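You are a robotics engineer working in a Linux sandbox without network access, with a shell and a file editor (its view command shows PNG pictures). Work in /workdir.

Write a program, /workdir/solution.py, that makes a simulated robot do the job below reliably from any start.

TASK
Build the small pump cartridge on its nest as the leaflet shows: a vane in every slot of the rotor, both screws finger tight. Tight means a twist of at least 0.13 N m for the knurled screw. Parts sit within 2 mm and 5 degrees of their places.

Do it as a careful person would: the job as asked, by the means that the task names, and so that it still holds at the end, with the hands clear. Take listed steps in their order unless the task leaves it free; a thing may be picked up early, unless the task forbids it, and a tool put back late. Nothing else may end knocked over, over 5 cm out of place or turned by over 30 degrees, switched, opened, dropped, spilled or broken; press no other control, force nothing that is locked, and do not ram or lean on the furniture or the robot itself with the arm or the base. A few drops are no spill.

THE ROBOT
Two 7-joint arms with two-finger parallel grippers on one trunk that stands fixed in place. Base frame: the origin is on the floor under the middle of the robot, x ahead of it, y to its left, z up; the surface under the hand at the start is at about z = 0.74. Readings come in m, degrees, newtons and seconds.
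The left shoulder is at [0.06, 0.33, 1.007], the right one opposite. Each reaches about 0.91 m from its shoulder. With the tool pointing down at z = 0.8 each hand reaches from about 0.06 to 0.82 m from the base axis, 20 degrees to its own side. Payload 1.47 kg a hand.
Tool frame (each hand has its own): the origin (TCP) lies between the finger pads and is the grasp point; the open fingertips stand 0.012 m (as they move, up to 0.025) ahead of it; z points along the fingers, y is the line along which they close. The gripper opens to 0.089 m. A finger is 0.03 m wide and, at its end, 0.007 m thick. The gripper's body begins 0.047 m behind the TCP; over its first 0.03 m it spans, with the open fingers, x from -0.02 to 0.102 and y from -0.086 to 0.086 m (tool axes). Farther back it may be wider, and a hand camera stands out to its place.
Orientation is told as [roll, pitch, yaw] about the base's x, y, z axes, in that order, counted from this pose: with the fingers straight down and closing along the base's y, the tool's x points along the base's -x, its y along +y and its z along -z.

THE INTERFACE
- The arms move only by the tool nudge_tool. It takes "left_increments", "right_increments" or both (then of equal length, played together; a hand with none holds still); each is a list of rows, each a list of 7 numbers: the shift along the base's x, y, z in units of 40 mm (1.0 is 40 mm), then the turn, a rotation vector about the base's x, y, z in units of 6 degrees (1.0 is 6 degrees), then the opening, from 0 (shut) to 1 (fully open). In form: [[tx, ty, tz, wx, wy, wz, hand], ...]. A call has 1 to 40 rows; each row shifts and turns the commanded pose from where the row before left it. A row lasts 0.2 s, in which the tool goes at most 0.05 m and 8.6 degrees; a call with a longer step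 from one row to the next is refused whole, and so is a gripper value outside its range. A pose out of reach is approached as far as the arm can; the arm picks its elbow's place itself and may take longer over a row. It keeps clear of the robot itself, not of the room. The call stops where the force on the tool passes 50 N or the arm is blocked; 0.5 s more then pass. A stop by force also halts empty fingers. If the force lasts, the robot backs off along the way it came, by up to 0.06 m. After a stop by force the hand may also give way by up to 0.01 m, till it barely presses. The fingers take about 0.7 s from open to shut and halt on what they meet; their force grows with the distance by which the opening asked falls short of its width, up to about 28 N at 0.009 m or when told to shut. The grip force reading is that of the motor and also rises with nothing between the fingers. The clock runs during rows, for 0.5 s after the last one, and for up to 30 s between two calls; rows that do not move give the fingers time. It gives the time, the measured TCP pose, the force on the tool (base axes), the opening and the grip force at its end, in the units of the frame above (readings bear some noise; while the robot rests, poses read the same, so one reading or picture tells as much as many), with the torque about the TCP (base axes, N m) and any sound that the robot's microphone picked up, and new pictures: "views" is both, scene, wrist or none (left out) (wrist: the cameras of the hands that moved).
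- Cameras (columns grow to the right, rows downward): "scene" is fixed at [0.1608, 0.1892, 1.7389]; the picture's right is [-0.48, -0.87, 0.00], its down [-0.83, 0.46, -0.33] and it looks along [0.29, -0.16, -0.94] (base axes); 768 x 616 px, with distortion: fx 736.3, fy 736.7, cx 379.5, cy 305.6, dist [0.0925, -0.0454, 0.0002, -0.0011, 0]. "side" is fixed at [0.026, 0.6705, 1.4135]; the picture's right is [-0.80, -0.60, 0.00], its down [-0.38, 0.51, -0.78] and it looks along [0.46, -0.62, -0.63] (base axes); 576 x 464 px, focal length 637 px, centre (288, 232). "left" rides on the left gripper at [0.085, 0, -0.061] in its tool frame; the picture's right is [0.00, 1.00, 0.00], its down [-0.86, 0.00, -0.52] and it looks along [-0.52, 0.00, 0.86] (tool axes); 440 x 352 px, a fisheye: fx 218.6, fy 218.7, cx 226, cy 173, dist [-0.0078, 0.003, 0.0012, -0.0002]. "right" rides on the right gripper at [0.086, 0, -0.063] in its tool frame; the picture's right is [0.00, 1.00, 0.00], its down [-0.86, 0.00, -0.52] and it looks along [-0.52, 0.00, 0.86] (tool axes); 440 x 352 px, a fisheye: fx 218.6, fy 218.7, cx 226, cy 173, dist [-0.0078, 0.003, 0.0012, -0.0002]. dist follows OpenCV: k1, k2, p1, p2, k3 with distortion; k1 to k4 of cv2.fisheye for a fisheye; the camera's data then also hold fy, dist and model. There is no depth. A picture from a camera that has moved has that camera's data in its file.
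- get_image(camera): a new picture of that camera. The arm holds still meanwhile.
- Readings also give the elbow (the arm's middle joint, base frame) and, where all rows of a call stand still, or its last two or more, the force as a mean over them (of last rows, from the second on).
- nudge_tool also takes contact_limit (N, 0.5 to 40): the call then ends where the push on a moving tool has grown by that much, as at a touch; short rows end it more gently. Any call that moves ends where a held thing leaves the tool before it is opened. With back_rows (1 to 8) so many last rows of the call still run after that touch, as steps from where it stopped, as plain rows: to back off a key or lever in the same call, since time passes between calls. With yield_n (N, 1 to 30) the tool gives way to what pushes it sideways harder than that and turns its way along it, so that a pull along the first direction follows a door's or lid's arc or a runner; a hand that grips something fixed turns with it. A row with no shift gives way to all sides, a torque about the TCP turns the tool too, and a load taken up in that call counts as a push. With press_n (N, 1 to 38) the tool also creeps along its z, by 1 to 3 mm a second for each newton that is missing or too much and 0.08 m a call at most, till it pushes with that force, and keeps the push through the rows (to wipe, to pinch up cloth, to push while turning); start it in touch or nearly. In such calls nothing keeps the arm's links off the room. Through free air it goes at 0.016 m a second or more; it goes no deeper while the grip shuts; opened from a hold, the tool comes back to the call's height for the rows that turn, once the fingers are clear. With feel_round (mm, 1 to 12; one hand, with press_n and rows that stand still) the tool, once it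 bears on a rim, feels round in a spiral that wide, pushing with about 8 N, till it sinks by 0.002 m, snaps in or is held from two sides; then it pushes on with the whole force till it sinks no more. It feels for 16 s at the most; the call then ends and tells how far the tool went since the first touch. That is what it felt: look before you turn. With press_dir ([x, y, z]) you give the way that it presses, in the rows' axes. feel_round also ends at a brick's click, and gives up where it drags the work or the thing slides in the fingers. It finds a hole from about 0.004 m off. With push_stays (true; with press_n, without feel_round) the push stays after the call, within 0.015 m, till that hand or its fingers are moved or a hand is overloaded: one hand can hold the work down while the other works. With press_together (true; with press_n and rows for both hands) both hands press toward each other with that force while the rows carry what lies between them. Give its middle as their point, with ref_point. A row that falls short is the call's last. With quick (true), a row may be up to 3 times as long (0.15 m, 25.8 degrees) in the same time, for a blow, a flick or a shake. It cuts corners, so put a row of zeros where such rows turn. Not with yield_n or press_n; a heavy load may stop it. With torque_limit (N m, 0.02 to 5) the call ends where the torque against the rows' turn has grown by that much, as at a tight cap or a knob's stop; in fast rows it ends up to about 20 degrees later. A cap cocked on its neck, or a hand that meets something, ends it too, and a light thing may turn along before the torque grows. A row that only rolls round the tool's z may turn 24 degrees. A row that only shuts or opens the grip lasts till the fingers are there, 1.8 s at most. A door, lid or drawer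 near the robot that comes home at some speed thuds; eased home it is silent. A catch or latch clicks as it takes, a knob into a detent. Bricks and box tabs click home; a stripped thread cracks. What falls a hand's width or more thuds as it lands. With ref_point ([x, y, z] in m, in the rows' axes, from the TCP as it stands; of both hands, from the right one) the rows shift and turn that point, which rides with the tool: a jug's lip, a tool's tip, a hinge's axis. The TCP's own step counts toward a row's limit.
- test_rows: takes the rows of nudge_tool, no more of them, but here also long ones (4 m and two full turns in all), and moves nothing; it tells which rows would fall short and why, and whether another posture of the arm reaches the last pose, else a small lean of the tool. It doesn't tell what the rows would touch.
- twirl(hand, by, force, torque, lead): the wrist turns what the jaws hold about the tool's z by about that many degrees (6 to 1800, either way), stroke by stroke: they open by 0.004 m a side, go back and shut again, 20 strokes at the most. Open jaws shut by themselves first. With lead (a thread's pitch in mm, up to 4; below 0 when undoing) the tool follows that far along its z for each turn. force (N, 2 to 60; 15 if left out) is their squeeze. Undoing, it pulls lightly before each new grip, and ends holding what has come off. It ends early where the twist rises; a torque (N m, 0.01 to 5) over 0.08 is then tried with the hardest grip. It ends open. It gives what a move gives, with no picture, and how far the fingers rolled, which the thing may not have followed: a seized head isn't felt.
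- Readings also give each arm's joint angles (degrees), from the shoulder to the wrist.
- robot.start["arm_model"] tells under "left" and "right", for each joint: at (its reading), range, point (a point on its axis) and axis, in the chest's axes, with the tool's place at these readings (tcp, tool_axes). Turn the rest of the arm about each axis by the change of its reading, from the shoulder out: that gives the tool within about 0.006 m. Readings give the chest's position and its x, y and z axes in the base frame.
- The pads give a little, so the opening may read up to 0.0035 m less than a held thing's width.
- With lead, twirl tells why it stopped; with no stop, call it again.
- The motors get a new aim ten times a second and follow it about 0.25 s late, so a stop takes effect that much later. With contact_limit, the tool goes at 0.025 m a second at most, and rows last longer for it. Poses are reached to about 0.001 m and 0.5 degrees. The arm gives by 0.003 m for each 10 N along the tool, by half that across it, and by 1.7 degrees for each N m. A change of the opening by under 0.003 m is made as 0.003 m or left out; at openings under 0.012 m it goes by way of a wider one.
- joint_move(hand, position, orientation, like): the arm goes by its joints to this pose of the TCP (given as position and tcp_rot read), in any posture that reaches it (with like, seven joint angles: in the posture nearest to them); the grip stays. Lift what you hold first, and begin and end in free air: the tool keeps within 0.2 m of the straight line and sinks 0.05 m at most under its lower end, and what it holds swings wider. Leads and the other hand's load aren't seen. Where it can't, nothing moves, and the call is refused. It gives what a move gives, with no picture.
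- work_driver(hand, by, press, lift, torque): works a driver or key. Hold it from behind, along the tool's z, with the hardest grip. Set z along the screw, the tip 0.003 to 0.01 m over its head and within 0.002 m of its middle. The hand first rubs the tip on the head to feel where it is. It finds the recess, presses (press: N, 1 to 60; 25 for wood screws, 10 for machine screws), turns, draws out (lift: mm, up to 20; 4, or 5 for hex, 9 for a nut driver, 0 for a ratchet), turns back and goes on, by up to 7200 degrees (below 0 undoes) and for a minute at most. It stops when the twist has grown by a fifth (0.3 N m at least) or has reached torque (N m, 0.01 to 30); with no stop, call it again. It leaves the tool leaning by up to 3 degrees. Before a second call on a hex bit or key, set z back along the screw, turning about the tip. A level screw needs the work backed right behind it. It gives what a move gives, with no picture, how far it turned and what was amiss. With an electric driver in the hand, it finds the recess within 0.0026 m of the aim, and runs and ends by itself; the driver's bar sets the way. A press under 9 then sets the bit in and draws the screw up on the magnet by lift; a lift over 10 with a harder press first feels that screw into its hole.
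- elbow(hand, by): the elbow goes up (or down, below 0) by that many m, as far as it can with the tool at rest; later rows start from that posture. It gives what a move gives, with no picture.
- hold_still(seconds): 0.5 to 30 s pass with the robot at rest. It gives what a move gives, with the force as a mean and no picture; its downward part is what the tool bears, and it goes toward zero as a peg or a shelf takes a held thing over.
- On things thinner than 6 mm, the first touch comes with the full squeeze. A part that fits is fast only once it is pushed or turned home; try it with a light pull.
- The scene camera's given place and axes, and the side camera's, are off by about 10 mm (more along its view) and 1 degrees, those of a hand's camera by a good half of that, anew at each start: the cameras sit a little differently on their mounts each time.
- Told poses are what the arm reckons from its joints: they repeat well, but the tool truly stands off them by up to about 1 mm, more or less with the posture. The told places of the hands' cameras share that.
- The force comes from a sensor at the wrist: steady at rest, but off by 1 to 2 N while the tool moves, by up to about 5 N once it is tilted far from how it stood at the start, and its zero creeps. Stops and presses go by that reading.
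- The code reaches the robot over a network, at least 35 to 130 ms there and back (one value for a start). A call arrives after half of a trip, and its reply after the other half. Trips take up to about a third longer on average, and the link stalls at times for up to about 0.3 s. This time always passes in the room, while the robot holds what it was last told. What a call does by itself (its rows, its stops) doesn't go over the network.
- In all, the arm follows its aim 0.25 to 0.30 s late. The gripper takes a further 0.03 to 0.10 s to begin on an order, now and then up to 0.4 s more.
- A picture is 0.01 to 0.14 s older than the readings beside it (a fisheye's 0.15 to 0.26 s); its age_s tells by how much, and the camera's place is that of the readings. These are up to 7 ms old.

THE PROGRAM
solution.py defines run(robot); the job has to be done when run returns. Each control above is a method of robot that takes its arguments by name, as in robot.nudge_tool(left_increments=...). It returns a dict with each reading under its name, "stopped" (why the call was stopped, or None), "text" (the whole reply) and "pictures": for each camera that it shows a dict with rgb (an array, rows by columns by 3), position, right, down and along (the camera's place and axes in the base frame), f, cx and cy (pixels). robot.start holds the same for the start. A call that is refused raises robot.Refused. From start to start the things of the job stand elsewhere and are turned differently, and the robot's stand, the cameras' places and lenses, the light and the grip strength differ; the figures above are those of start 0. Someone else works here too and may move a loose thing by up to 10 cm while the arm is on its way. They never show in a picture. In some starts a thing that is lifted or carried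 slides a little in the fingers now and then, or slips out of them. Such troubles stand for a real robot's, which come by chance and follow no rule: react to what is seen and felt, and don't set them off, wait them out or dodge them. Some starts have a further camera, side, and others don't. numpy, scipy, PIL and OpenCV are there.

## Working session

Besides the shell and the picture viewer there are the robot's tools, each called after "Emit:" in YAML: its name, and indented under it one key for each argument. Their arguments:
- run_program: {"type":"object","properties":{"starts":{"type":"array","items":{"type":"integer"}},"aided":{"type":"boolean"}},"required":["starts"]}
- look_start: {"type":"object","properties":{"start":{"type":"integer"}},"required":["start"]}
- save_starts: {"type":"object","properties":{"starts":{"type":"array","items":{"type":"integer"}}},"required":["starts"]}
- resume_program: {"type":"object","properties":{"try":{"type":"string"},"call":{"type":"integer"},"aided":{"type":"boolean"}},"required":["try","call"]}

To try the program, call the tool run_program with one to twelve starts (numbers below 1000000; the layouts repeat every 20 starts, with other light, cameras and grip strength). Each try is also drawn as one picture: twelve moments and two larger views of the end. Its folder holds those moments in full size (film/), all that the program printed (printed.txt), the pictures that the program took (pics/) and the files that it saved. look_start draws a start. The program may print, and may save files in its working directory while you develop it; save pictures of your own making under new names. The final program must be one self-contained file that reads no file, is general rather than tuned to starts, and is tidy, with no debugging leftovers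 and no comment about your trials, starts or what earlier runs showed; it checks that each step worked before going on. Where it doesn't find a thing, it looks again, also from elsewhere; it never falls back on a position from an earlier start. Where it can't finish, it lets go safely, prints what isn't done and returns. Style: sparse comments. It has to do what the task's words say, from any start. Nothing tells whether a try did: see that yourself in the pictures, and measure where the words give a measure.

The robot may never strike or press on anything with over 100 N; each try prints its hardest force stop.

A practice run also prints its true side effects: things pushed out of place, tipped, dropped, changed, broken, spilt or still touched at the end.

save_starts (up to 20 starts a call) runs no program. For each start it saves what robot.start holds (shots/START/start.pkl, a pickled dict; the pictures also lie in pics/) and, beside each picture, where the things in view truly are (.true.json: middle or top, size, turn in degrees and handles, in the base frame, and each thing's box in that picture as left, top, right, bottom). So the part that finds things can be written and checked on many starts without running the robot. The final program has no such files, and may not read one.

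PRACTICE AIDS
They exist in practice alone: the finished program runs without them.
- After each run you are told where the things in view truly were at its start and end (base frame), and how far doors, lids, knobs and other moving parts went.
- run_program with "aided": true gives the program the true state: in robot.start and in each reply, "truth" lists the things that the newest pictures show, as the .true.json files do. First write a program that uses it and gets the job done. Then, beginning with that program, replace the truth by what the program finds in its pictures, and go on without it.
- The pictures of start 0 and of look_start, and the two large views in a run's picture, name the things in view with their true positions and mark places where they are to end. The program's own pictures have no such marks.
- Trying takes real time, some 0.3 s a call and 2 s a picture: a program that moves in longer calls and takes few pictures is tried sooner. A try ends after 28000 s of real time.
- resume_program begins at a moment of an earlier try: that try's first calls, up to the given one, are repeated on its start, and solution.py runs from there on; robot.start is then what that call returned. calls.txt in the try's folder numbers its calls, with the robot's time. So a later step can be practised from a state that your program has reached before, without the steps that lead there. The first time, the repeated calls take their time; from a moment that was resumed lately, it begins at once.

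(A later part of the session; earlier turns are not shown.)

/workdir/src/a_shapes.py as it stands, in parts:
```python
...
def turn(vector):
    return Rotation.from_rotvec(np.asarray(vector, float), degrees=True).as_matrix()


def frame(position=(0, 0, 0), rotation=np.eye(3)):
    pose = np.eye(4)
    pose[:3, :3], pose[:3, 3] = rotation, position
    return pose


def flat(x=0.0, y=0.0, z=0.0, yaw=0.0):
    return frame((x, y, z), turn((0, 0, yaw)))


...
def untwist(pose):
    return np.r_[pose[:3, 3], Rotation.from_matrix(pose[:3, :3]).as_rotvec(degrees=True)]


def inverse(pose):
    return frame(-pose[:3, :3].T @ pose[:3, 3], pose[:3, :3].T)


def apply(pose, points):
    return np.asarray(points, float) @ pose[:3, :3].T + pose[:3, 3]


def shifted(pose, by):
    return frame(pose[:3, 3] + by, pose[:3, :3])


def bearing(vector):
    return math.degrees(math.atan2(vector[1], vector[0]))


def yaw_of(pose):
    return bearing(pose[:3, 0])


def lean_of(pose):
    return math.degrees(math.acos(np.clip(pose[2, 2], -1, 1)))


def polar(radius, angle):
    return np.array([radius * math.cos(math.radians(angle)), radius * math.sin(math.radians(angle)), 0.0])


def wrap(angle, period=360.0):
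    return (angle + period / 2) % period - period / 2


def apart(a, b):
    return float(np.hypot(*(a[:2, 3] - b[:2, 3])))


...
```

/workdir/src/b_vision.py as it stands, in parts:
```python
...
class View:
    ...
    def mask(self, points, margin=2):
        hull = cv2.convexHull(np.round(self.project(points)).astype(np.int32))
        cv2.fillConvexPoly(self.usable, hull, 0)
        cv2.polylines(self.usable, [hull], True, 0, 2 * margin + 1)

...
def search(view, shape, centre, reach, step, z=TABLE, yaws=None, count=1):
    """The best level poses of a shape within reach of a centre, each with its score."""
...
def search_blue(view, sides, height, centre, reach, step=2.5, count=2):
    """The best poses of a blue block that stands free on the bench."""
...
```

```bash
cd /workdir/src; df -h /workdir | tail -1; cat > c_arm.py <<'EOF'


# ---------------------------------------------------------------- the arms
# A hand's frame has its origin at the TCP, z up the fingers, y along the closing line, the camera at -x.

OPEN = 88.8
REACH = 648.5


class Trouble(Exception):
    pass


def fingertip(width):
    """How far the fingertips stand below the TCP."""
    return float(np.interp(width, (0, 9, 22, 44, 66, 78, 89), (24.3, 24.8, 24.8, 23.3, 19.5, 16.2, 12.0)))


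def block(x, y, z, counts=(2, 2, 2)):
    return np.array(list(itertools.product(*[np.linspace(*span, n) for span, n in zip((x, y, z), counts)])))


def split(pose):
    """A rotation as a lean (rotation vector) after a yaw."""
    axis = np.cross(UP, pose[:3, 2])
    lean = axis / (np.linalg.norm(axis) + 1e-12) * lean_of(pose)
    return lean, yaw_of(turn(-lean) @ pose[:3, :3])


class Arm:
    def __init__(self, robot, side):
        self.robot, self.side = robot, side
        self.sign = 1 if side == "left" else -1
        chest = 1000 * np.array(robot.start["chest position"])
        self.shoulder = chest + 1000 * np.array(robot.start["arm_model"][side]["point"][0])
        self.mount = np.eye(4)
        self.read(robot.start)
        self.opening = min(self.width, OPEN)

    def read(self, reply):
        def value(name):
            return np.array(reply[f"{self.side}_{name}"], float)
        self.pose = frame(1000 * value("position"), Rotation.from_euler("xyz", value("tcp_rot"), degrees=True).as_matrix())
        self.force, self.torque = value("wrist_force"), value("wrist_torque")
        self.width, self.roll = 1000 * float(value("gripper_width")), value("joint angles")[6]
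        self.reply = reply
        return reply

    def heading(self, pose):
        return bearing(pose[:3, 3] - self.shoulder)

    def winding(self, pose):
        """The turn of the last joint from its stop, 0 to 360."""
        return (self.sign * (split(pose)[1] - self.heading(pose))) % 360

    def slack(self, pose):
        """How much farther the arm could stretch at this pose."""
        offset = apply(pose, (0, 0, 247)) - self.shoulder
        along = offset @ pose[:3, 2]
        return REACH - math.hypot(along, np.linalg.norm(offset - along * pose[:3, 2]) - 76)

    def reaches(self, pose, slack=12):
        return self.slack(pose) > slack and 18 < self.winding(pose) < 342

    def rows_to(self, goals, speed, spin=8.2):
        rows, pose = [], self.pose
        wound = self.roll + 180 + wrap(self.winding(pose) - self.roll - 180)
        for goal in goals:
            (lean, yaw), (goal_lean, goal_yaw) = split(pose), split(goal)
            swing = self.sign * (self.winding(goal) - wound) + self.heading(goal) - self.heading(pose)
            if abs(wrap(goal_yaw - yaw)) < 10 and abs(swing) > 180 and abs(wrap(wound)) < 15:
                swing = wrap(goal_yaw - yaw)
            wound += self.sign * (swing - self.heading(goal) + self.heading(pose))
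            shift = goal[:3, 3] - pose[:3, 3]
            length = max(np.linalg.norm(shift) / speed, math.hypot(swing, np.linalg.norm(goal_lean - lean)) / spin)
            sizes = np.ones(max(1, math.ceil(length)))
            if length > 1:
                sizes = np.r_[0.5, np.ones(math.ceil(length) - 1), 0.5]
            start, previous = pose[:3, 3], pose
            for part in np.cumsum(sizes) / sizes.sum():
                pose = frame(start + part * shift, turn(lean + part * (goal_lean - lean)) @ turn((0, 0, yaw + part * swing)))
                spun = Rotation.from_matrix(pose[:3, :3] @ previous[:3, :3].T).as_rotvec(degrees=True)
                rows.append([*(pose[:3, 3] - previous[:3, 3]) / 40, *spun / 6, self.opening / OPEN])
                previous = pose
        return rows

    def still(self, count):
        return [[0, 0, 0, 0, 0, 0, self.opening / OPEN]] * count

    def send(self, rows, **options):
        for first in range(0, len(rows), 40):
            part = [[float(v) for v in row] for row in rows[first:first + 40]]
            self.read(self.robot.nudge_tool(**{f"{self.side}_increments": part}, **options))
            if self.reply["stopped"]:
                break
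        return self.reply["stopped"]

    def go(self, *goals, speed=40, rest=0, **options):
        return self.send(self.rows_to(goals, speed) + self.still(rest), **options)

    def miss(self, goal):
        error = untwist(inverse(self.pose) @ goal)
        return np.linalg.norm(error[:3]), np.linalg.norm(error[3:])

    def settle(self, goal, tolerance=0.15):
        for _ in range(4):
            distance, angle = self.miss(goal)
            if distance < tolerance and angle < 0.25:
                break
            self.go(goal, speed=10, rest=1)

    def grip(self, opening, rest=1):
        self.opening = float(np.clip(opening, 0, OPEN))
        self.send(self.still(1 + rest))

    def look(self):
        view = View(self.robot.get_image(camera=self.side)["pictures"][self.side], self.mount)
        view.hand = self.pose
        tip, half = -fingertip(self.width), self.width / 2
        for s in (-1, 1):
            view.mask(apply(self.pose, block((-15, 15), (s * half, s * (half + 7)), (tip + 1, tip + 20))))
            view.mask(apply(self.pose, block((-16, 16), (s * half, s * (half + 13)), (tip + 18, tip + 45))))
            view.mask(apply(self.pose, block((-18, 18), (s * half, s * (half + 45)), (tip + 38, 50))))
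        view.mask(apply(self.pose, block((-40, 40), (-50, 50), (46, 55), (2, 5, 2))))
        return view
EOF
cat > d_cell.py <<'EOF'


# ---------------------------------------------------------------- the cell

SHAPES = {"nest": NEST, "plate": PLATE, "ring": RING, "rotor": ROTOR, "cover": COVER,
          "vane tray": VANE_TRAY, "pin tray": PIN_TRAY}
TRAYS = {"vane tray": ((38, 88), 13), "pin tray": ((78, 25), 23)}
BENCH_CENTRE, BENCH_REACH = (570, 70), (280, 500)


class Cell:
    def __init__(self, robot):
        self.robot = robot
        self.arms = [Arm(robot, "left"), Arm(robot, "right")]
        self.places = {}

    def park(self, arm):
        spot = flat(arm.shoulder[0] + 190, arm.shoulder[1] + arm.sign * 290, 1000, 180)
        arm.go(shifted(arm.pose, UP * max(0, 930 - arm.pose[2, 3])), spot)

    def survey(self):
        view = View(self.robot.get_image(camera="scene")["pictures"]["scene"])
        found = []
        for name, shape in SHAPES.items():
            if name in TRAYS:
                found += [(s, name, p) for s, p in search_blue(view, *TRAYS[name], BENCH_CENTRE, BENCH_REACH)]
            else:
                found += [(s, name, p) for s, p in search(view, shape, BENCH_CENTRE, BENCH_REACH, 1.6, count=4)]
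        names = list(SHAPES)
        options = [[f for f in found if f[1] == name] for name in names]
        best = max((c for c in itertools.product(*options)
                    if all(apart(a[2], b[2]) > 45 for a, b in itertools.combinations(c, 2))),
                   key=lambda c: sum(f[0] for f in c))
        self.places = {name: pose for _, name, pose in best}
        print([(name, round(s, 2), p[:2, 3].round(), round(yaw_of(p))) for s, name, p in best])

    def calibrate(self, arm):
        """Finds how the hand's camera sits on its mount, from looks all round the nest."""
        nest = self.places["nest"]
        spot = shifted(nest, UP * 120)
        while arm.slack(spot) < 25:
            spot = shifted(spot, -polar(5, arm.heading(spot)))
        views, poses = [], []
        for winding, height in ((180, 40), (270, 0), (330, 30), (210, 0), (120, 0), (40, 20)):
            arm.go(flat(*spot[:3, 3] + UP * height, arm.heading(spot) + arm.sign * winding), rest=2)
            view = arm.look()
            score, guess = max((search(view, NEST, nest[:2, 3], 50, 1.4, TABLE + dz, yaw_of(nest) + np.arange(-8, 9, 2))[0]
                                for dz in range(-28, 29, 4)), key=lambda f: f[0])
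            pose, share = fit(view, NEST, guess, (5, 5, 5, 1, 1, 2))
            print(arm.side, round(score, 2), round(share, 2), untwist(pose).round(1))
            if share > 0.4:
                views.append(view)
                poses.append(pose)
EOF
cat > /workdir/dev/harness.py <<'EOF'


# ==== dev harness
import pickle as _pk, traceback as _tb, time as _tm
class _Log:
    def __init__(s, r):
        s._r = r; s.start = r.start; s.Refused = r.Refused; s.log = [('start', {}, s._pack(r.start))]; s.last = r.start
    def _pack(s, rep):
        out = dict(rep)
        out['pictures'] = {c: {**p, 'rgb': cv2.imencode('.png', np.asarray(p['rgb']))[1].tobytes()} for c, p in (rep.get('pictures') or {}).items()}
        return out
    def __getattr__(s, name):
        f = getattr(s._r, name)
        def call(**kw):
            rep = f(**kw)
            s.last = rep
            s.log.append((name, kw, s._pack(rep)))
            if rep.get('stopped'): print(f'   [{len(s.log)-1}] stopped:', rep['stopped'])
            return rep
        return call
_run = run
_print = print
def run(robot):
    global print
    r = _Log(robot); t0 = _tm.time(); np.set_printoptions(suppress=True, linewidth=200, precision=2)
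    def print(*a): _print(f'{len(r.log)-1:4d}', *a)
    try: _run(r)
    except Exception: _print(_tb.format_exc())
    finally:
        _pk.dump(r.log, open('log.pkl', 'wb')); _print('real', round(_tm.time() - t0), 'cpu', round(_tm.process_time()))
EOF
cat > /workdir/dev/build.sh <<'EOF'
#!/bin/bash
# usage: build.sh [test file]   (dev build with logging)
cd /workdir; cat src/[a-z]_*.py $1 dev/harness.py > solution.py; python3 -c "import ast;ast.parse(open('/workdir/solution.py').read())"
EOF
chmod +x /workdir/dev/build.sh
cat > /workdir/dev/x1.py <<'EOF'

def run(robot):
    c = Cell(robot)
    for a in c.arms: c.park(a)
    c.survey()
    for a in c.arms:
        c.calibrate(a)
        for i in range(6):
            goal = shifted(a.pose, [(3, 0, 0), (0, .5, 0), (-.3, 0, 0), (0, 0, -10), (-30, 20, 0), (.2, .2, .2)][i])
            a.go(goal, rest=1); print('miss', untwist(inverse(goal) @ a.pose))
        for n, p in c.places.items():
            if n == 'nest': continue
            g = flat(*p[:2, 3], TABLE + (110 if n == 'pin tray' else 70), a.heading(p) + a.sign * 60)
            if a.slack(g) > 15 and a.slack(g) > c.arms[a.side == 'left'].slack(g) - 50:
                a.go(shifted(a.pose, UP * (880 - a.pose[2, 3])), shifted(g, UP * (880 - g[2, 3])), g, rest=2); a.look(); print('look', n, untwist(inverse(g) @ a.pose), a.winding(g), a.roll + 180)
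        c.park(a)
EOF
/workdir/dev/build.sh dev/x1.py
```

```text
/dev/vda        252G  1.5G   80G   2% /
```

Emit:
run_program:
  starts: [0,14,15,7]
  aided: true

```text
start 0: the program ran to its end; ended at 122 s after 53 calls; force stops 0; side effects: none; picture: runs/004_start0/film.png
truly, at the start (base frame, m): outlet plate middle [0.439, 0.147, 0.75], turned -46.0 degrees; small cam ring middle [0.578, 0.389, 0.752], turned 142.0 degrees; slotted rotor middle [0.582, -0.06, 0.752], turned 71.0 degrees; small vane middle [0.412, -0.025, 0.757], turned -28.0 degrees; small vane middle [0.396, -0.055, 0.757], turned -28.0 degrees; small vane middle [0.38, -0.085, 0.757], turned -28.0 degrees; small vane middle [0.364, -0.115, 0.757], turned -28.0 degrees; small vane middle [0.348, -0.145, 0.757], turned -28.0 degrees; small vane middle [0.447, -0.044, 0.757], turned -28.0 degrees; small vane middle [0.431, -0.074, 0.757], turned -28.0 degrees; small vane middle [0.415, -0.104, 0.757], turned -28.0 degrees; small vane middle [0.399, -0.134, 0.757], turned -28.0 degrees; small vane middle [0.383, -0.164, 0.757], turned -28.0 degrees; inlet cover middle [0.587, 0.235, 0.753], turned -130.0 degrees; short dowel middle [0.531, -0.146, 0.771], turned -76.0 degrees; short dowel middle [0.541, -0.185, 0.771], turned -76.0 degrees
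truly, at the end (base frame, m): outlet plate middle [0.439, 0.147, 0.75], turned -46.0 degrees; small cam ring middle [0.578, 0.389, 0.752], turned 142.0 degrees; slotted rotor middle [0.582, -0.06, 0.752], turned 71.0 degrees; small vane middle [0.412, -0.025, 0.757], turned -28.0 degrees; small vane middle [0.396, -0.055, 0.757], turned -28.0 degrees; small vane middle [0.38, -0.085, 0.757], turned -28.0 degrees; small vane middle [0.364, -0.115, 0.757], turned -28.0 degrees; small vane middle [0.348, -0.145, 0.757], turned -28.0 degrees; small vane middle [0.447, -0.044, 0.757], turned -28.0 degrees; small vane middle [0.431, -0.074, 0.757], turned -28.0 degrees; small vane middle [0.415, -0.104, 0.757], turned -28.0 degrees; small vane middle [0.399, -0.134, 0.757], turned -28.0 degrees; small vane middle [0.383, -0.164, 0.757], turned -28.0 degrees; inlet cover middle [0.587, 0.235, 0.753], turned -130.0 degrees; short dowel middle [0.531, -0.146, 0.771], turned -76.0 degrees; short dowel middle [0.541, -0.185, 0.771], turned -76.0 degrees
   3 [('nest', 0.69, array([495.,  43.]), 88), ('plate', 0.71, array([434., 139.]), 136), ('ring', 0.73, array([567., 379.]), 145), ('rotor', 0.7, array([576., -64.]), 0), ('cover', 0.7, array([578., 227.]), 48), ('vane tray', 0.98, array([ 395., -100.]), 153), ('pin tray', 0.89, array([ 542., -208.]), 105)]
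   5 left 0.65 0.82 [497.9  51.9 725.4  -0.7   0.5  89.8]
   7 left 0.63 0.81 [498.8  47.4 723.3   0.1  -0.5  88.9]
   9 left 0.68 0.94 [503.6  48.2 723.3   0.4  -0.5  89.5]
  11 left 0.65 0.72 [498.3  50.8 725.3  -0.3   0.4  89.6]
  13 left 0.68 0.87 [500.3  55.9 723.5  -0.3   0.5  89.5]
  15 left 0.66 0.76 [503.3  52.4 724.6   0.9   0.6  88.6]
  16 miss [ 0.43 -0.65  0.   -0.   -0.1   0.1 ]
  17 miss [-0.16 -0.48 -0.    0.    0.    0.  ]
  18 miss [-0.75  0.49 -0.1   0.    0.    0.  ]
  19 miss [ 0.11  0.09  0.4   0.    0.   -0.1 ]
  20 miss [ 0.46  0.45  0.1  -0.   -0.    0.1 ]
  21 miss [-0.13 -0.29 -0.2   0.    0.    0.  ]
  23 look plate [-0.33 -0.14  0.3   0.    0.   -0.03] 60.0 74.5
  25 look ring [ 0.22 -0.01 -0.1   0.1  -0.   -0.1 ] 59.99999999999999 79.7
  27 look cover [-0.23 -0.2   0.2  -0.1   0.1  -0.23] 59.99999999999999 82.3
  30 right 0.64 0.86 [494.6  55.3 735.8  -0.   -0.2  90.5]
  32 right 0.66 0.86 [505.2  54.8 737.7  -0.7  -0.   90.4]
  34 right 0.68 0.79 [506.6  47.7 737.7  -0.4   0.6  90.3]
  36 right 0.66 0.85 [498.3  57.7 737.3  -0.6  -0.6  90.5]
  38 right 0.67 0.88 [493.2  48.3 736.6   0.1  -0.6  90.3]
  40 right 0.69 0.86 [500.3  43.3 737.1   0.5   0.4  90.5]
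  41 miss [ 0.29 -0.7  -0.   -0.    0.   -0.1 ]
  42 miss [ 0.5   0.39 -0.    0.    0.    0.  ]
  43 miss [-0.6   0.41  0.    0.    0.    0.  ]
  44 miss [ 0.2 -0.  -0.3  0.   0.   0. ]
  45 miss [-0.6  -0.09 -0.1   0.   -0.    0.1 ]
  46 miss [ 0.3 -0.1 -0.2 -0.   0.  -0.1]
  48 look rotor [-0.07 -0.64  0.4   0.    0.2  -0.11] 59.99999999999999 64.4
  50 look vane tray [-0.49  0.1   0.   -0.2   0.1   0.24] 60.0 61.5
  52 look pin tray [ 0.7   0.43 -0.3   0.2  -0.   -0.24] 60.0 61.7
real 94 cpu 22

start 14: the program ran to its end; ended at 118 s after 51 calls; force stops 0; side effects: none; picture: runs/004_start14/film.png
truly, at the start (base frame, m): outlet plate middle [0.729, -0.009, 0.75], turned -14.0 degrees; small cam ring middle [0.653, 0.215, 0.752], turned -75.0 degrees; slotted rotor middle [0.537, -0.064, 0.752], turned 9.0 degrees; small vane middle [0.511, -0.234, 0.757], turned 12.0 degrees; small vane middle [0.519, -0.267, 0.757], turned 12.0 degrees; small vane middle [0.526, -0.3, 0.757], turned 12.0 degrees; small vane middle [0.533, -0.333, 0.757], turned 12.0 degrees; small vane middle [0.541, -0.367, 0.757], turned 12.0 degrees; small vane middle [0.55, -0.225, 0.757], turned 12.0 degrees; small vane middle [0.558, -0.258, 0.757], turned 12.0 degrees; small vane middle [0.565, -0.291, 0.757], turned 12.0 degrees; small vane middle [0.572, -0.325, 0.757], turned 12.0 degrees; small vane middle [0.58, -0.358, 0.757], turned 12.0 degrees; inlet cover middle [0.608, 0.091, 0.753], turned -55.0 degrees; short dowel middle [0.734, -0.183, 0.771], turned -120.0 degrees; short dowel middle [0.714, -0.218, 0.771], turned -120.0 degrees
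truly, at the end (base frame, m): outlet plate middle [0.729, -0.009, 0.75], turned -14.0 degrees; small cam ring middle [0.653, 0.215, 0.752], turned -75.0 degrees; slotted rotor middle [0.537, -0.064, 0.752], turned 9.0 degrees; small vane middle [0.511, -0.234, 0.757], turned 12.0 degrees; small vane middle [0.519, -0.267, 0.757], turned 12.0 degrees; small vane middle [0.526, -0.3, 0.757], turned 12.0 degrees; small vane middle [0.533, -0.333, 0.757], turned 12.0 degrees; small vane middle [0.541, -0.367, 0.757], turned 12.0 degrees; small vane middle [0.55, -0.225, 0.757], turned 12.0 degrees; small vane middle [0.558, -0.258, 0.757], turned 12.0 degrees; small vane middle [0.565, -0.291, 0.757], turned 12.0 degrees; small vane middle [0.572, -0.325, 0.757], turned 12.0 degrees; small vane middle [0.58, -0.358, 0.757], turned 12.0 degrees; inlet cover middle [0.608, 0.091, 0.753], turned -55.0 degrees; short dowel middle [0.734, -0.183, 0.771], turned -120.0 degrees; short dowel middle [0.714, -0.218, 0.771], turned -120.0 degrees
   3 [('nest', 0.7, array([656., -39.]), 90), ('plate', 0.76, array([733.,   3.]), 167), ('ring', 0.71, array([660., 225.]), 105), ('rotor', 0.69, array([543., -53.]), 12), ('cover', 0.65, array([615., 102.]), 127), ('vane tray', 0.97, array([ 552., -282.]), 12), ('pin tray', 0.83, array([ 708., -220.]), 60)]
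   5 left 0.66 0.8 [650.2 -51.5 729.4  -0.7  -0.3  90.4]
   7 left 0.69 0.91 [652.4 -49.4 729.5  -0.1  -0.8  90.8]
   9 left 0.65 0.88 [651.4 -47.3 729.    0.4  -0.6  90.6]
  11 left 0.68 0.85 [651.5 -50.9 730.3  -1.   -0.6  90.5]
  13 left 0.65 0.69 [648.5 -50.2 730.8  -0.8   0.7  90.6]
  15 left 0.69 0.77 [647.8 -47.2 730.8   1.    0.8  91.8]
  16 miss [-0.74 -0.2  -0.    0.1  -0.    0.  ]
  17 miss [ 0.41  0.04 -0.1  -0.1   0.   -0.  ]
  18 miss [ 0.3  -0.04  0.    0.    0.    0.  ]
  19 miss [-0.68  0.2   0.8   0.1  -0.    0.  ]
  20 miss [ 0.42  0.14  0.   -0.1   0.   -0.  ]
  21 miss [-0.13 -0.18 -0.3   0.    0.    0.  ]
  23 look ring [-0.44 -0.1  -0.3   0.   -0.2   0.1 ] 60.0 75.7
  25 look cover [-0.32  0.24 -0.4  -0.   -0.1  -0.07] 60.0 77.7
  28 right 0.69 0.88 [648.3 -51.6 743.4  -0.5  -0.2  90.1]
  30 right 0.63 0.81 [649.4 -48.7 744.2  -0.5   0.4  89.8]
  32 right 0.67 0.81 [651.  -48.8 743.9   0.1   0.4  90. ]
  34 right 0.71 0.86 [648.  -50.3 743.6  -0.7   0.   89.6]
  36 right 0.74 0.87 [649.8 -52.9 743.1   0.1  -0.6  90. ]
  38 right 0.67 0.8 [651.7 -50.8 743.7   0.6   0.   90.5]
  39 miss [0.17 0.15 0.1  0.   0.   0.  ]
  40 miss [ 0.12 -0.49  0.2   0.    0.    0.  ]
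  41 miss [ 0.19  0.05 -0.1   0.    0.    0.  ]
  42 miss [-0.41 -0.41  0.1   0.    0.    0.  ]
  43 miss [-0.41  0.41  0.1   0.   -0.    0.3 ]
  44 miss [-0.   -0.41 -0.5   0.    0.    0.  ]
  46 look rotor [ 0.44  0.83 -0.5  -0.3   0.2   0.07] 60.0 83.3
  48 look vane tray [-0.14 -0.02  0.2   0.2  -0.1  -0.02] 60.00000000000001 79.2
  50 look pin tray [-0.01 -0.64  0.3  -0.    0.1   0.05] 60.00000000000001 76.1
real 91 cpu 22

start 15: the program ran to its end; ended at 121 s after 53 calls; force stops 0; side effects: none; picture: runs/004_start15/film.png
truly, at the start (base frame, m): outlet plate middle [0.501, 0.145, 0.75], turned 93.0 degrees; small cam ring middle [0.726, 0.446, 0.752], turned -166.0 degrees; slotted rotor middle [0.623, 0.267, 0.752], turned -54.0 degrees; small vane middle [0.536, 0.03, 0.757], turned -7.0 degrees; small vane middle [0.532, -0.003, 0.757], turned -7.0 degrees; small vane middle [0.528, -0.037, 0.757], turned -7.0 degrees; small vane middle [0.523, -0.071, 0.757], turned -7.0 degrees; small vane middle [0.519, -0.105, 0.757], turned -7.0 degrees; small vane middle [0.576, 0.025, 0.757], turned -7.0 degrees; small vane middle [0.572, -0.008, 0.757], turned -7.0 degrees; small vane middle [0.567, -0.042, 0.757], turned -7.0 degrees; small vane middle [0.563, -0.076, 0.757], turned -7.0 degrees; small vane middle [0.559, -0.11, 0.757], turned -7.0 degrees; inlet cover middle [0.739, 0.205, 0.753], turned -61.0 degrees; short dowel middle [0.756, -0.036, 0.771], turned -124.0 degrees; short dowel middle [0.733, -0.069, 0.771], turned -124.0 degrees
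truly, at the end (base frame, m): outlet plate middle [0.501, 0.145, 0.75], turned 93.0 degrees; small cam ring middle [0.68, 0.503, 0.752], turned -165.0 degrees; slotted rotor middle [0.623, 0.267, 0.752], turned -54.0 degrees; small vane middle [0.536, 0.03, 0.757], turned -7.0 degrees; small vane middle [0.532, -0.003, 0.757], turned -7.0 degrees; small vane middle [0.528, -0.037, 0.757], turned -7.0 degrees; small vane middle [0.523, -0.071, 0.757], turned -7.0 degrees; small vane middle [0.519, -0.105, 0.757], turned -7.0 degrees; small vane middle [0.576, 0.025, 0.757], turned -7.0 degrees; small vane middle [0.572, -0.008, 0.757], turned -7.0 degrees; small vane middle [0.567, -0.042, 0.757], turned -7.0 degrees; small vane middle [0.563, -0.076, 0.757], turned -7.0 degrees; small vane middle [0.559, -0.11, 0.757], turned -7.0 degrees; inlet cover middle [0.739, 0.205, 0.753], turned -61.0 degrees; short dowel middle [0.756, -0.036, 0.771], turned -124.0 degrees; short dowel middle [0.733, -0.069, 0.771], turned -124.0 degrees
   3 [('nest', 0.66, array([653., 112.]), 92), ('plate', 0.77, array([509., 155.]), 92), ('ring', 0.72, array([728., 451.]), 13), ('rotor', 0.64, array([628., 275.]), 18), ('cover', 0.7, array([741., 214.]), 119), ('vane tray', 0.96, array([555., -25.]), 174), ('pin tray', 0.86, array([725., -70.]), 54)]
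   5 left 0.72 0.85 [653.9 100.2 743.4  -0.5   0.   89.8]
   7 left 0.72 0.89 [650.1 102.9 743.4  -0.   -0.3  90.4]
   9 left 0.68 0.92 [648.3 100.1 741.5  -0.1  -0.1  90.3]
  11 left 0.71 0.76 [653.1 101.4 742.8  -0.2   0.1  90.2]
  13 left 0.74 0.84 [652.2  97.3 742.6  -0.1   0.1  90.4]
  15 left 0.69 0.86 [647.9  97.  743.1   0.4   0.3  91.1]
  16 miss [0.26 0.44 0.2  0.   0.   0.1 ]
  17 miss [-0.33 -0.62  0.    0.    0.    0.  ]
  18 miss [-0.43  0.58 -0.    0.    0.    0.  ]
  19 miss [ 0.21 -0.29  0.    0.    0.    0.  ]
  20 miss [ 0.01  0.32 -0.3  -0.1  -0.1   0.  ]
  21 miss [-0.27 -0.44 -0.4   0.1   0.1  -0.  ]
  23 look plate [ 0.05 -0.42  0.6   0.    0.   -0.27] 60.0 66.8
  25 look ring [ 0.03  0.22 -0.4  -0.   -0.2  -0.03] 60.0 62.400000000000006
  27 look rotor [-0.48  0.15 -0.2  -0.1   0.4   0.28] 60.000000000000014 65.6
  29 look cover [-0.18  0.37 -0.2   0.1  -0.   -0.12] 60.0 65.1
  31 look vane tray [ 0.71  0.12  0.5  -0.3  -0.2   0.17] 60.0 70.0
  34 right 0.69 0.91 [658.5  97.4 738.1   0.   -0.4  90.5]
  36 right 0.75 0.84 [648.2  90.4 737.8  -0.5  -0.4  89.8]
  38 right 0.73 0.9 [641.5  96.4 738.1  -0.3   0.4  90. ]
  40 right 0.74 0.88 [656.3  93.2 737.4  -0.2  -0.4  89.5]
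  42 right 0.66 0.94 [656.9 105.1 736.3   0.2  -0.   89.7]
  44 right 0.71 0.88 [645.3 106.6 737.    0.1   0.6  89.8]
  45 miss [-0.47 -0.63  0.1   0.    0.    0.  ]
  46 miss [ 0.17  0.61 -0.1   0.    0.    0.  ]
  47 miss [ 0.31 -0.08  0.1   0.    0.    0.  ]
  48 miss [ 0.25 -0.89  0.2   0.    0.    0.  ]
  49 miss [-1.07  1.14 -0.4   0.    0.    0.  ]
  50 miss [ 0.23 -0.49 -0.2   0.    0.    0.  ]
  52 look vane tray [ 0.18  0.1   0.3   0.    0.4  -0.03] 60.0 65.3
real 92 cpu 22

start 7: the program ran to its end; ended at 115 s after 53 calls; force stops 0; side effects: none; picture: runs/004_start7/film.png
truly, at the start (base frame, m): outlet plate middle [0.604, 0.1, 0.75], turned -120.0 degrees; small cam ring middle [0.445, 0.275, 0.752], turned -139.0 degrees; slotted rotor middle [0.407, -0.061, 0.752], turned 58.0 degrees; small vane middle [0.447, -0.151, 0.757], turned -15.0 degrees; small vane middle [0.438, -0.184, 0.757], turned -15.0 degrees; small vane middle [0.429, -0.217, 0.757], turned -15.0 degrees; small vane middle [0.42, -0.25, 0.757], turned -15.0 degrees; small vane middle [0.412, -0.283, 0.757], turned -15.0 degrees; small vane middle [0.485, -0.162, 0.757], turned -15.0 degrees; small vane middle [0.477, -0.195, 0.757], turned -15.0 degrees; small vane middle [0.468, -0.227, 0.757], turned -15.0 degrees; small vane middle [0.459, -0.26, 0.757], turned -15.0 degrees; small vane middle [0.45, -0.293, 0.757], turned -15.0 degrees; inlet cover middle [0.602, 0.35, 0.753], turned -61.0 degrees; short dowel middle [0.573, -0.206, 0.771], turned -100.0 degrees; short dowel middle [0.566, -0.245, 0.771], turned -100.0 degrees
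truly, at the end (base frame, m): outlet plate middle [0.604, 0.1, 0.75], turned -120.0 degrees; small cam ring middle [0.445, 0.275, 0.752], turned -139.0 degrees; slotted rotor middle [0.407, -0.061, 0.752], turned 58.0 degrees; small vane middle [0.447, -0.151, 0.757], turned -15.0 degrees; small vane middle [0.438, -0.184, 0.757], turned -15.0 degrees; small vane middle [0.429, -0.217, 0.757], turned -15.0 degrees; small vane middle [0.42, -0.25, 0.757], turned -15.0 degrees; small vane middle [0.412, -0.283, 0.757], turned -15.0 degrees; small vane middle [0.485, -0.162, 0.757], turned -15.0 degrees; small vane middle [0.477, -0.195, 0.757], turned -15.0 degrees; small vane middle [0.468, -0.227, 0.757], turned -15.0 degrees; small vane middle [0.459, -0.26, 0.757], turned -15.0 degrees; small vane middle [0.45, -0.293, 0.757], turned -15.0 degrees; inlet cover middle [0.602, 0.35, 0.753], turned -61.0 degrees; short dowel middle [0.573, -0.206, 0.771], turned -100.0 degrees; short dowel middle [0.566, -0.245, 0.771], turned -100.0 degrees
   3 [('nest', 0.73, array([552., -15.]), 90), ('plate', 0.72, array([607.,  84.]), 57), ('ring', 0.73, array([450., 260.]), 40), ('rotor', 0.69, array([408., -72.]), 24), ('cover', 0.65, array([608., 334.]), 119), ('vane tray', 0.98, array([ 448., -232.]), 165), ('pin tray', 0.88, array([ 560., -278.]), 78)]
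   5 left 0.64 0.8 [548.9   3.  734.8  -0.    0.7  90.2]
   7 left 0.67 0.9 [546.    0.4 733.1  -0.4   0.4  89.4]
   9 left 0.69 0.88 [547.3  -2.3 733.1  -0.5  -0.3  90.2]
  11 left 0.67 0.73 [548.5   2.9 734.6  -0.    1.   90.2]
  13 left 0.71 0.88 [551.3   2.5 733.3   0.4   0.   90.1]
  15 left 0.72 0.84 [549.6  -1.7 734.7   0.4  -0.2  90.2]
  16 miss [-0.79  0.17 -0.1   0.    0.    0.  ]
  17 miss [-0.04 -0.5   0.2   0.    0.    0.  ]
  18 miss [ 0.3  -0.03 -0.1   0.    0.    0.  ]
  19 miss [ 0.01  0.1  -0.7   0.    0.    0.  ]
  20 miss [ 0.12  0.19  0.7   0.   -0.1   0.  ]
  21 miss [-0.14 -0.49 -0.3  -0.    0.1  -0.  ]
  23 look plate [ 1.15  0.4  -0.2  -0.2   0.   -0.22] 60.0 80.0
  25 look ring [-0.05  0.22 -0.2  -0.   -0.1  -0.1 ] 60.0 64.4
  27 look cover [-0.81  0.    0.    0.1   0.1   0.37] 60.0 79.9
  30 right 0.69 0.84 [546.6  -3.4 734.6  -0.4  -0.1  90. ]
  32 right 0.71 0.83 [546.7   3.  734.4  -0.2   0.   90.7]
  34 right 0.72 0.88 [550.8   3.6 734.8  -0.1   0.2  90.4]
  36 right 0.69 0.9 [545.1  -0.9 734.2  -0.4  -0.1  90.6]
  38 right 0.68 0.82 [550.7  -5.3 733.5  -0.1   0.   90.9]
  40 right 0.68 0.84 [554.5  -0.1 734.3   0.1   0.3  91. ]
  41 miss [-0.51  0.03 -0.1   0.    0.    0.  ]
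  42 miss [ 0.05 -0.4   0.1   0.    0.    0.  ]
  43 miss [ 0.79  0.91 -0.    0.    0.    0.  ]
  44 miss [-1.   -0.84 -0.2   0.    0.    0.  ]
  45 miss [ 0.13 -0.18  0.7   0.   -0.1   0.2 ]
  46 miss [ 0.03 -0.2  -0.2   0.    0.    0.  ]
  48 look rotor [-0.21  0.24 -0.7   0.    0.    0.11] 60.0 79.2
  50 look vane tray [ 0.2   0.78  0.3  -0.1   0.1   0.06] 60.0 68.7
  52 look pin tray [-0.42 -0.07  0.1   0.3  -0.1   0.09] 60.0 79.0
real 91 cpu 21
```

```bash
cd /workdir; ls; ls src dev runs; wc -l src/*.py dev/*.py; cat src/a_shapes.py
```

```text
dev
pics
runs
shots
solution.py
src
start0
v
dev:
base.py
build.sh
cam.py
harness.py
lib.py
m1.py
m2.py
m3.py
m3b.py
m4.py
m5.py
meas.py
mont.py
q.pkl
q2.pkl
q3.pkl
q3b.pkl
t1.py
tri.py
x1.py

runs:
002_start0
003_start0
004_start0
004_start14
004_start15
004_start7

src:
a_shapes.py
b_vision.py
c_arm.py
d_cell.py
  166 src/a_shapes.py
  184 src/b_vision.py
  125 src/c_arm.py
   53 src/d_cell.py
   45 dev/base.py
   43 dev/cam.py
   30 dev/harness.py
   10 dev/lib.py
   18 dev/m1.py
   28 dev/m2.py
   27 dev/m3.py
   28 dev/m3b.py
   15 dev/m4.py
   20 dev/m5.py
   85 dev/meas.py
   17 dev/mont.py
   11 dev/t1.py
   13 dev/tri.py
   16 dev/x1.py
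  934 total
"""Builds the small pump cartridge on its nest. Lengths are in mm, angles in degrees."""
import itertools
import math

import cv2
import numpy as np
from scipy.spatial.transform import Rotation

TABLE = 740.0
UP = np.array([0.0, 0.0, 1.0])


# ---------------------------------------------------------------- frames

def turn(vector):
    return Rotation.from_rotvec(np.asarray(vector, float), degrees=True).as_matrix()


def frame(position=(0, 0, 0), rotation=np.eye(3)):
    pose = np.eye(4)
    pose[:3, :3], pose[:3, 3] = rotation, position
    return pose


def flat(x=0.0, y=0.0, z=0.0, yaw=0.0):
    return frame((x, y, z), turn((0, 0, yaw)))


def twist(six):
    return frame(six[:3], turn(six[3:6]))


def untwist(pose):
    return np.r_[pose[:3, 3], Rotation.from_matrix(pose[:3, :3]).as_rotvec(degrees=True)]


def inverse(pose):
    return frame(-pose[:3, :3].T @ pose[:3, 3], pose[:3, :3].T)


def apply(pose, points):
    return np.asarray(points, float) @ pose[:3, :3].T + pose[:3, 3]


def shifted(pose, by):
    return frame(pose[:3, 3] + by, pose[:3, :3])


def bearing(vector):
    return math.degrees(math.atan2(vector[1], vector[0]))


def yaw_of(pose):
    return bearing(pose[:3, 0])


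def lean_of(pose):
    return math.degrees(math.acos(np.clip(pose[2, 2], -1, 1)))


def polar(radius, angle):
    return np.array([radius * math.cos(math.radians(angle)), radius * math.sin(math.radians(angle)), 0.0])


def wrap(angle, period=360.0):
    return (angle + period / 2) % period - period / 2


def apart(a, b):
    return float(np.hypot(*(a[:2, 3] - b[:2, 3])))


# ---------------------------------------------------------------- the parts, as edges (point, tangent)

def arc(radius, z, count, centre=(0, 0), span=(0, 360), minor=None):
    a = np.radians(span[0] + (span[1] - span[0]) * (np.arange(count) + 0.5) / count)
    minor = minor or radius
    along = np.stack([-radius * np.sin(a), minor * np.cos(a), 0 * a], 1)
    points = np.stack([centre[0] + radius * np.cos(a), centre[1] + minor * np.sin(a), z + 0 * a], 1)
    return np.hstack([points, along / np.linalg.norm(along, axis=1, keepdims=True)])


def line(a, b, count):
    a, b = np.array(a, float), np.array(b, float)
    steps = (np.arange(count)[:, None] + 0.5) / count
    return np.hstack([a + steps * (b - a), np.tile((b - a) / np.linalg.norm(b - a), (count, 1))])


def moved(pose, edges):
    return np.hstack([apply(pose, edges[:, :3]), edges[:, 3:] @ pose[:3, :3].T])


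def around(count, *edges):
    return np.vstack([moved(flat(yaw=360 * k / count), np.vstack(edges)) for k in range(count)])


def rectangle(a, b, z, counts, corner):
    return around(2, line((a - corner, b, z), (corner - a, b, z), counts[0]),
                  line((a, corner - b, z), (a, b - corner, z), counts[1]))


class Shape:
    """Sharp edges, upright cylinders (x, y, radius, foot, top) whose flanks show, and those that hide."""

    def __init__(self, edges, period, flanks=(), solids=()):
        self.edges, self.period = np.vstack(edges), period
        self.flanks, self.solids = list(flanks), list(solids)
        self.radius = np.hypot(*self.edges[:, :2].T).max()

    def seen_from(self, eye):
        edges = [self.edges]
        for x, y, radius, foot, top in self.flanks:
            distance = max(np.hypot(eye[0] - x, eye[1] - y), radius + 1e-3)
            for sign in (-1, 1):
                at = polar(radius, bearing(eye - (x, y, 0)) + sign * math.degrees(math.acos(radius / distance)))
                edges.append(line(at + (x, y, foot), at + (x, y, top), max(2, int((top - foot) / 2))))
        edges = np.vstack(edges)
        return edges[~hidden(edges[:, :3], eye, self.solids)]


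def hidden(points, eye, solids):
    result = np.zeros(len(points), bool)
    ray = eye - points
    rise = np.where(np.abs(ray[:, 2]) < 1e-6, 1e-6, ray[:, 2])
    for x, y, radius, foot, top in solids:
        ends = np.sort([(foot - points[:, 2]) / rise, (top - 0.3 - points[:, 2]) / rise], axis=0)
        offset = points[:, :2] - (x, y)
        nearest = -(offset * ray[:, :2]).sum(1) / np.maximum((ray[:, :2] ** 2).sum(1), 1e-9)
        at = np.clip(nearest, np.maximum(ends[0], 0), ends[1])
        result |= (ends[1] > 0) & (np.hypot(*(offset + at[:, None] * ray[:, :2]).T) < radius - 0.2)
    return result


RIM, HOLE_CIRCLE = 41.5, 35.3
DOWEL_ANGLES, SCREW_ANGLES = (90, 270), (45, 225)


def holes(z, radius):
    return around(2, *[arc(radius, z, 12, polar(HOLE_CIRCLE, a)) for a in (45, 90)])


def notched_rim(z):
    return around(2, arc(RIM, z, 36, span=(21, 159)), line((29.5, 13.4, z), (38, 13.4, z), 4),
                  line((28.1, -11, z), (28.1, 11, z), 8), line((38, -13.4, z), (29.5, -13.4, z), 4))


NEST = Shape([rectangle(69.7, 49.8, 8.1, (28, 20), 7), arc(43.7, 27.5, 70), arc(5.2, 63.4, 12),
              around(2, arc(23.2, 27.5, 10, span=(-42, 42)), line((11, 18.3, 27.5), (-11, 18.3, 27.5), 8))],
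             180, flanks=[(0, 0, 43.7, 10, 26)], solids=[(0, 0, 43.7, 8, 27.5), (0, 0, 7.5, 27.5, 61)])
PLATE = Shape([notched_rim(21.1), holes(21.1, 3.4), arc(8.6, 21.1, 20)], 180)
RING = Shape([arc(RIM, 24, 80), moved(flat(yaw=135), arc(30.8, 24, 56, minor=27.7)), holes(24, 3.3)],
             180, flanks=[(0, 0, RIM, 2, 22)])
ROTOR = Shape([arc(8.05, 24, 20),
               around(10, arc(26.4, 24, 4, span=(8, 28)), line((17, 2.35, 24), (25.5, 2.35, 24), 4),
                      line((25.5, -2.35, 24), (17, -2.35, 24), 4), line((15.25, -1, 24), (15.25, 1, 24), 2))], 36)
COVER = Shape([notched_rim(12.1), holes(12.1, 3.4), arc(8.07, 26.1, 20), arc(18.9, 26.1, 32)],
              180, solids=[(0, 0, 19.0, 12, 26.1)])

VANE_POCKETS = [flat(x, y, 5) for x in (-20, 20) for y in (-68, -34, 0, 34, 68)]
DOWEL_POCKETS = [flat(x, 0, 5) for x in (-60, -20)]
SCREW_POCKETS = [flat(x, 0, 5) for x in (20, 60)]
VANE_TOP = rectangle(5.0, 1.4, 23.8, (4, 2), 0.6)
VANE_TRAY = Shape([rectangle(38.1, 88, 12.8, (14, 34), 4)] + [moved(p, VANE_TOP) for p in VANE_POCKETS], 180)
PIN_TRAY = Shape([rectangle(78, 24.9, 22.6, (32, 10), 4)]
                 + [arc(2.1, 58, 8, p[:2, 3]) for p in DOWEL_POCKETS]
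                 + [arc(9.0, 75.7, 20, p[:2, 3]) for p in SCREW_POCKETS], 360)
```

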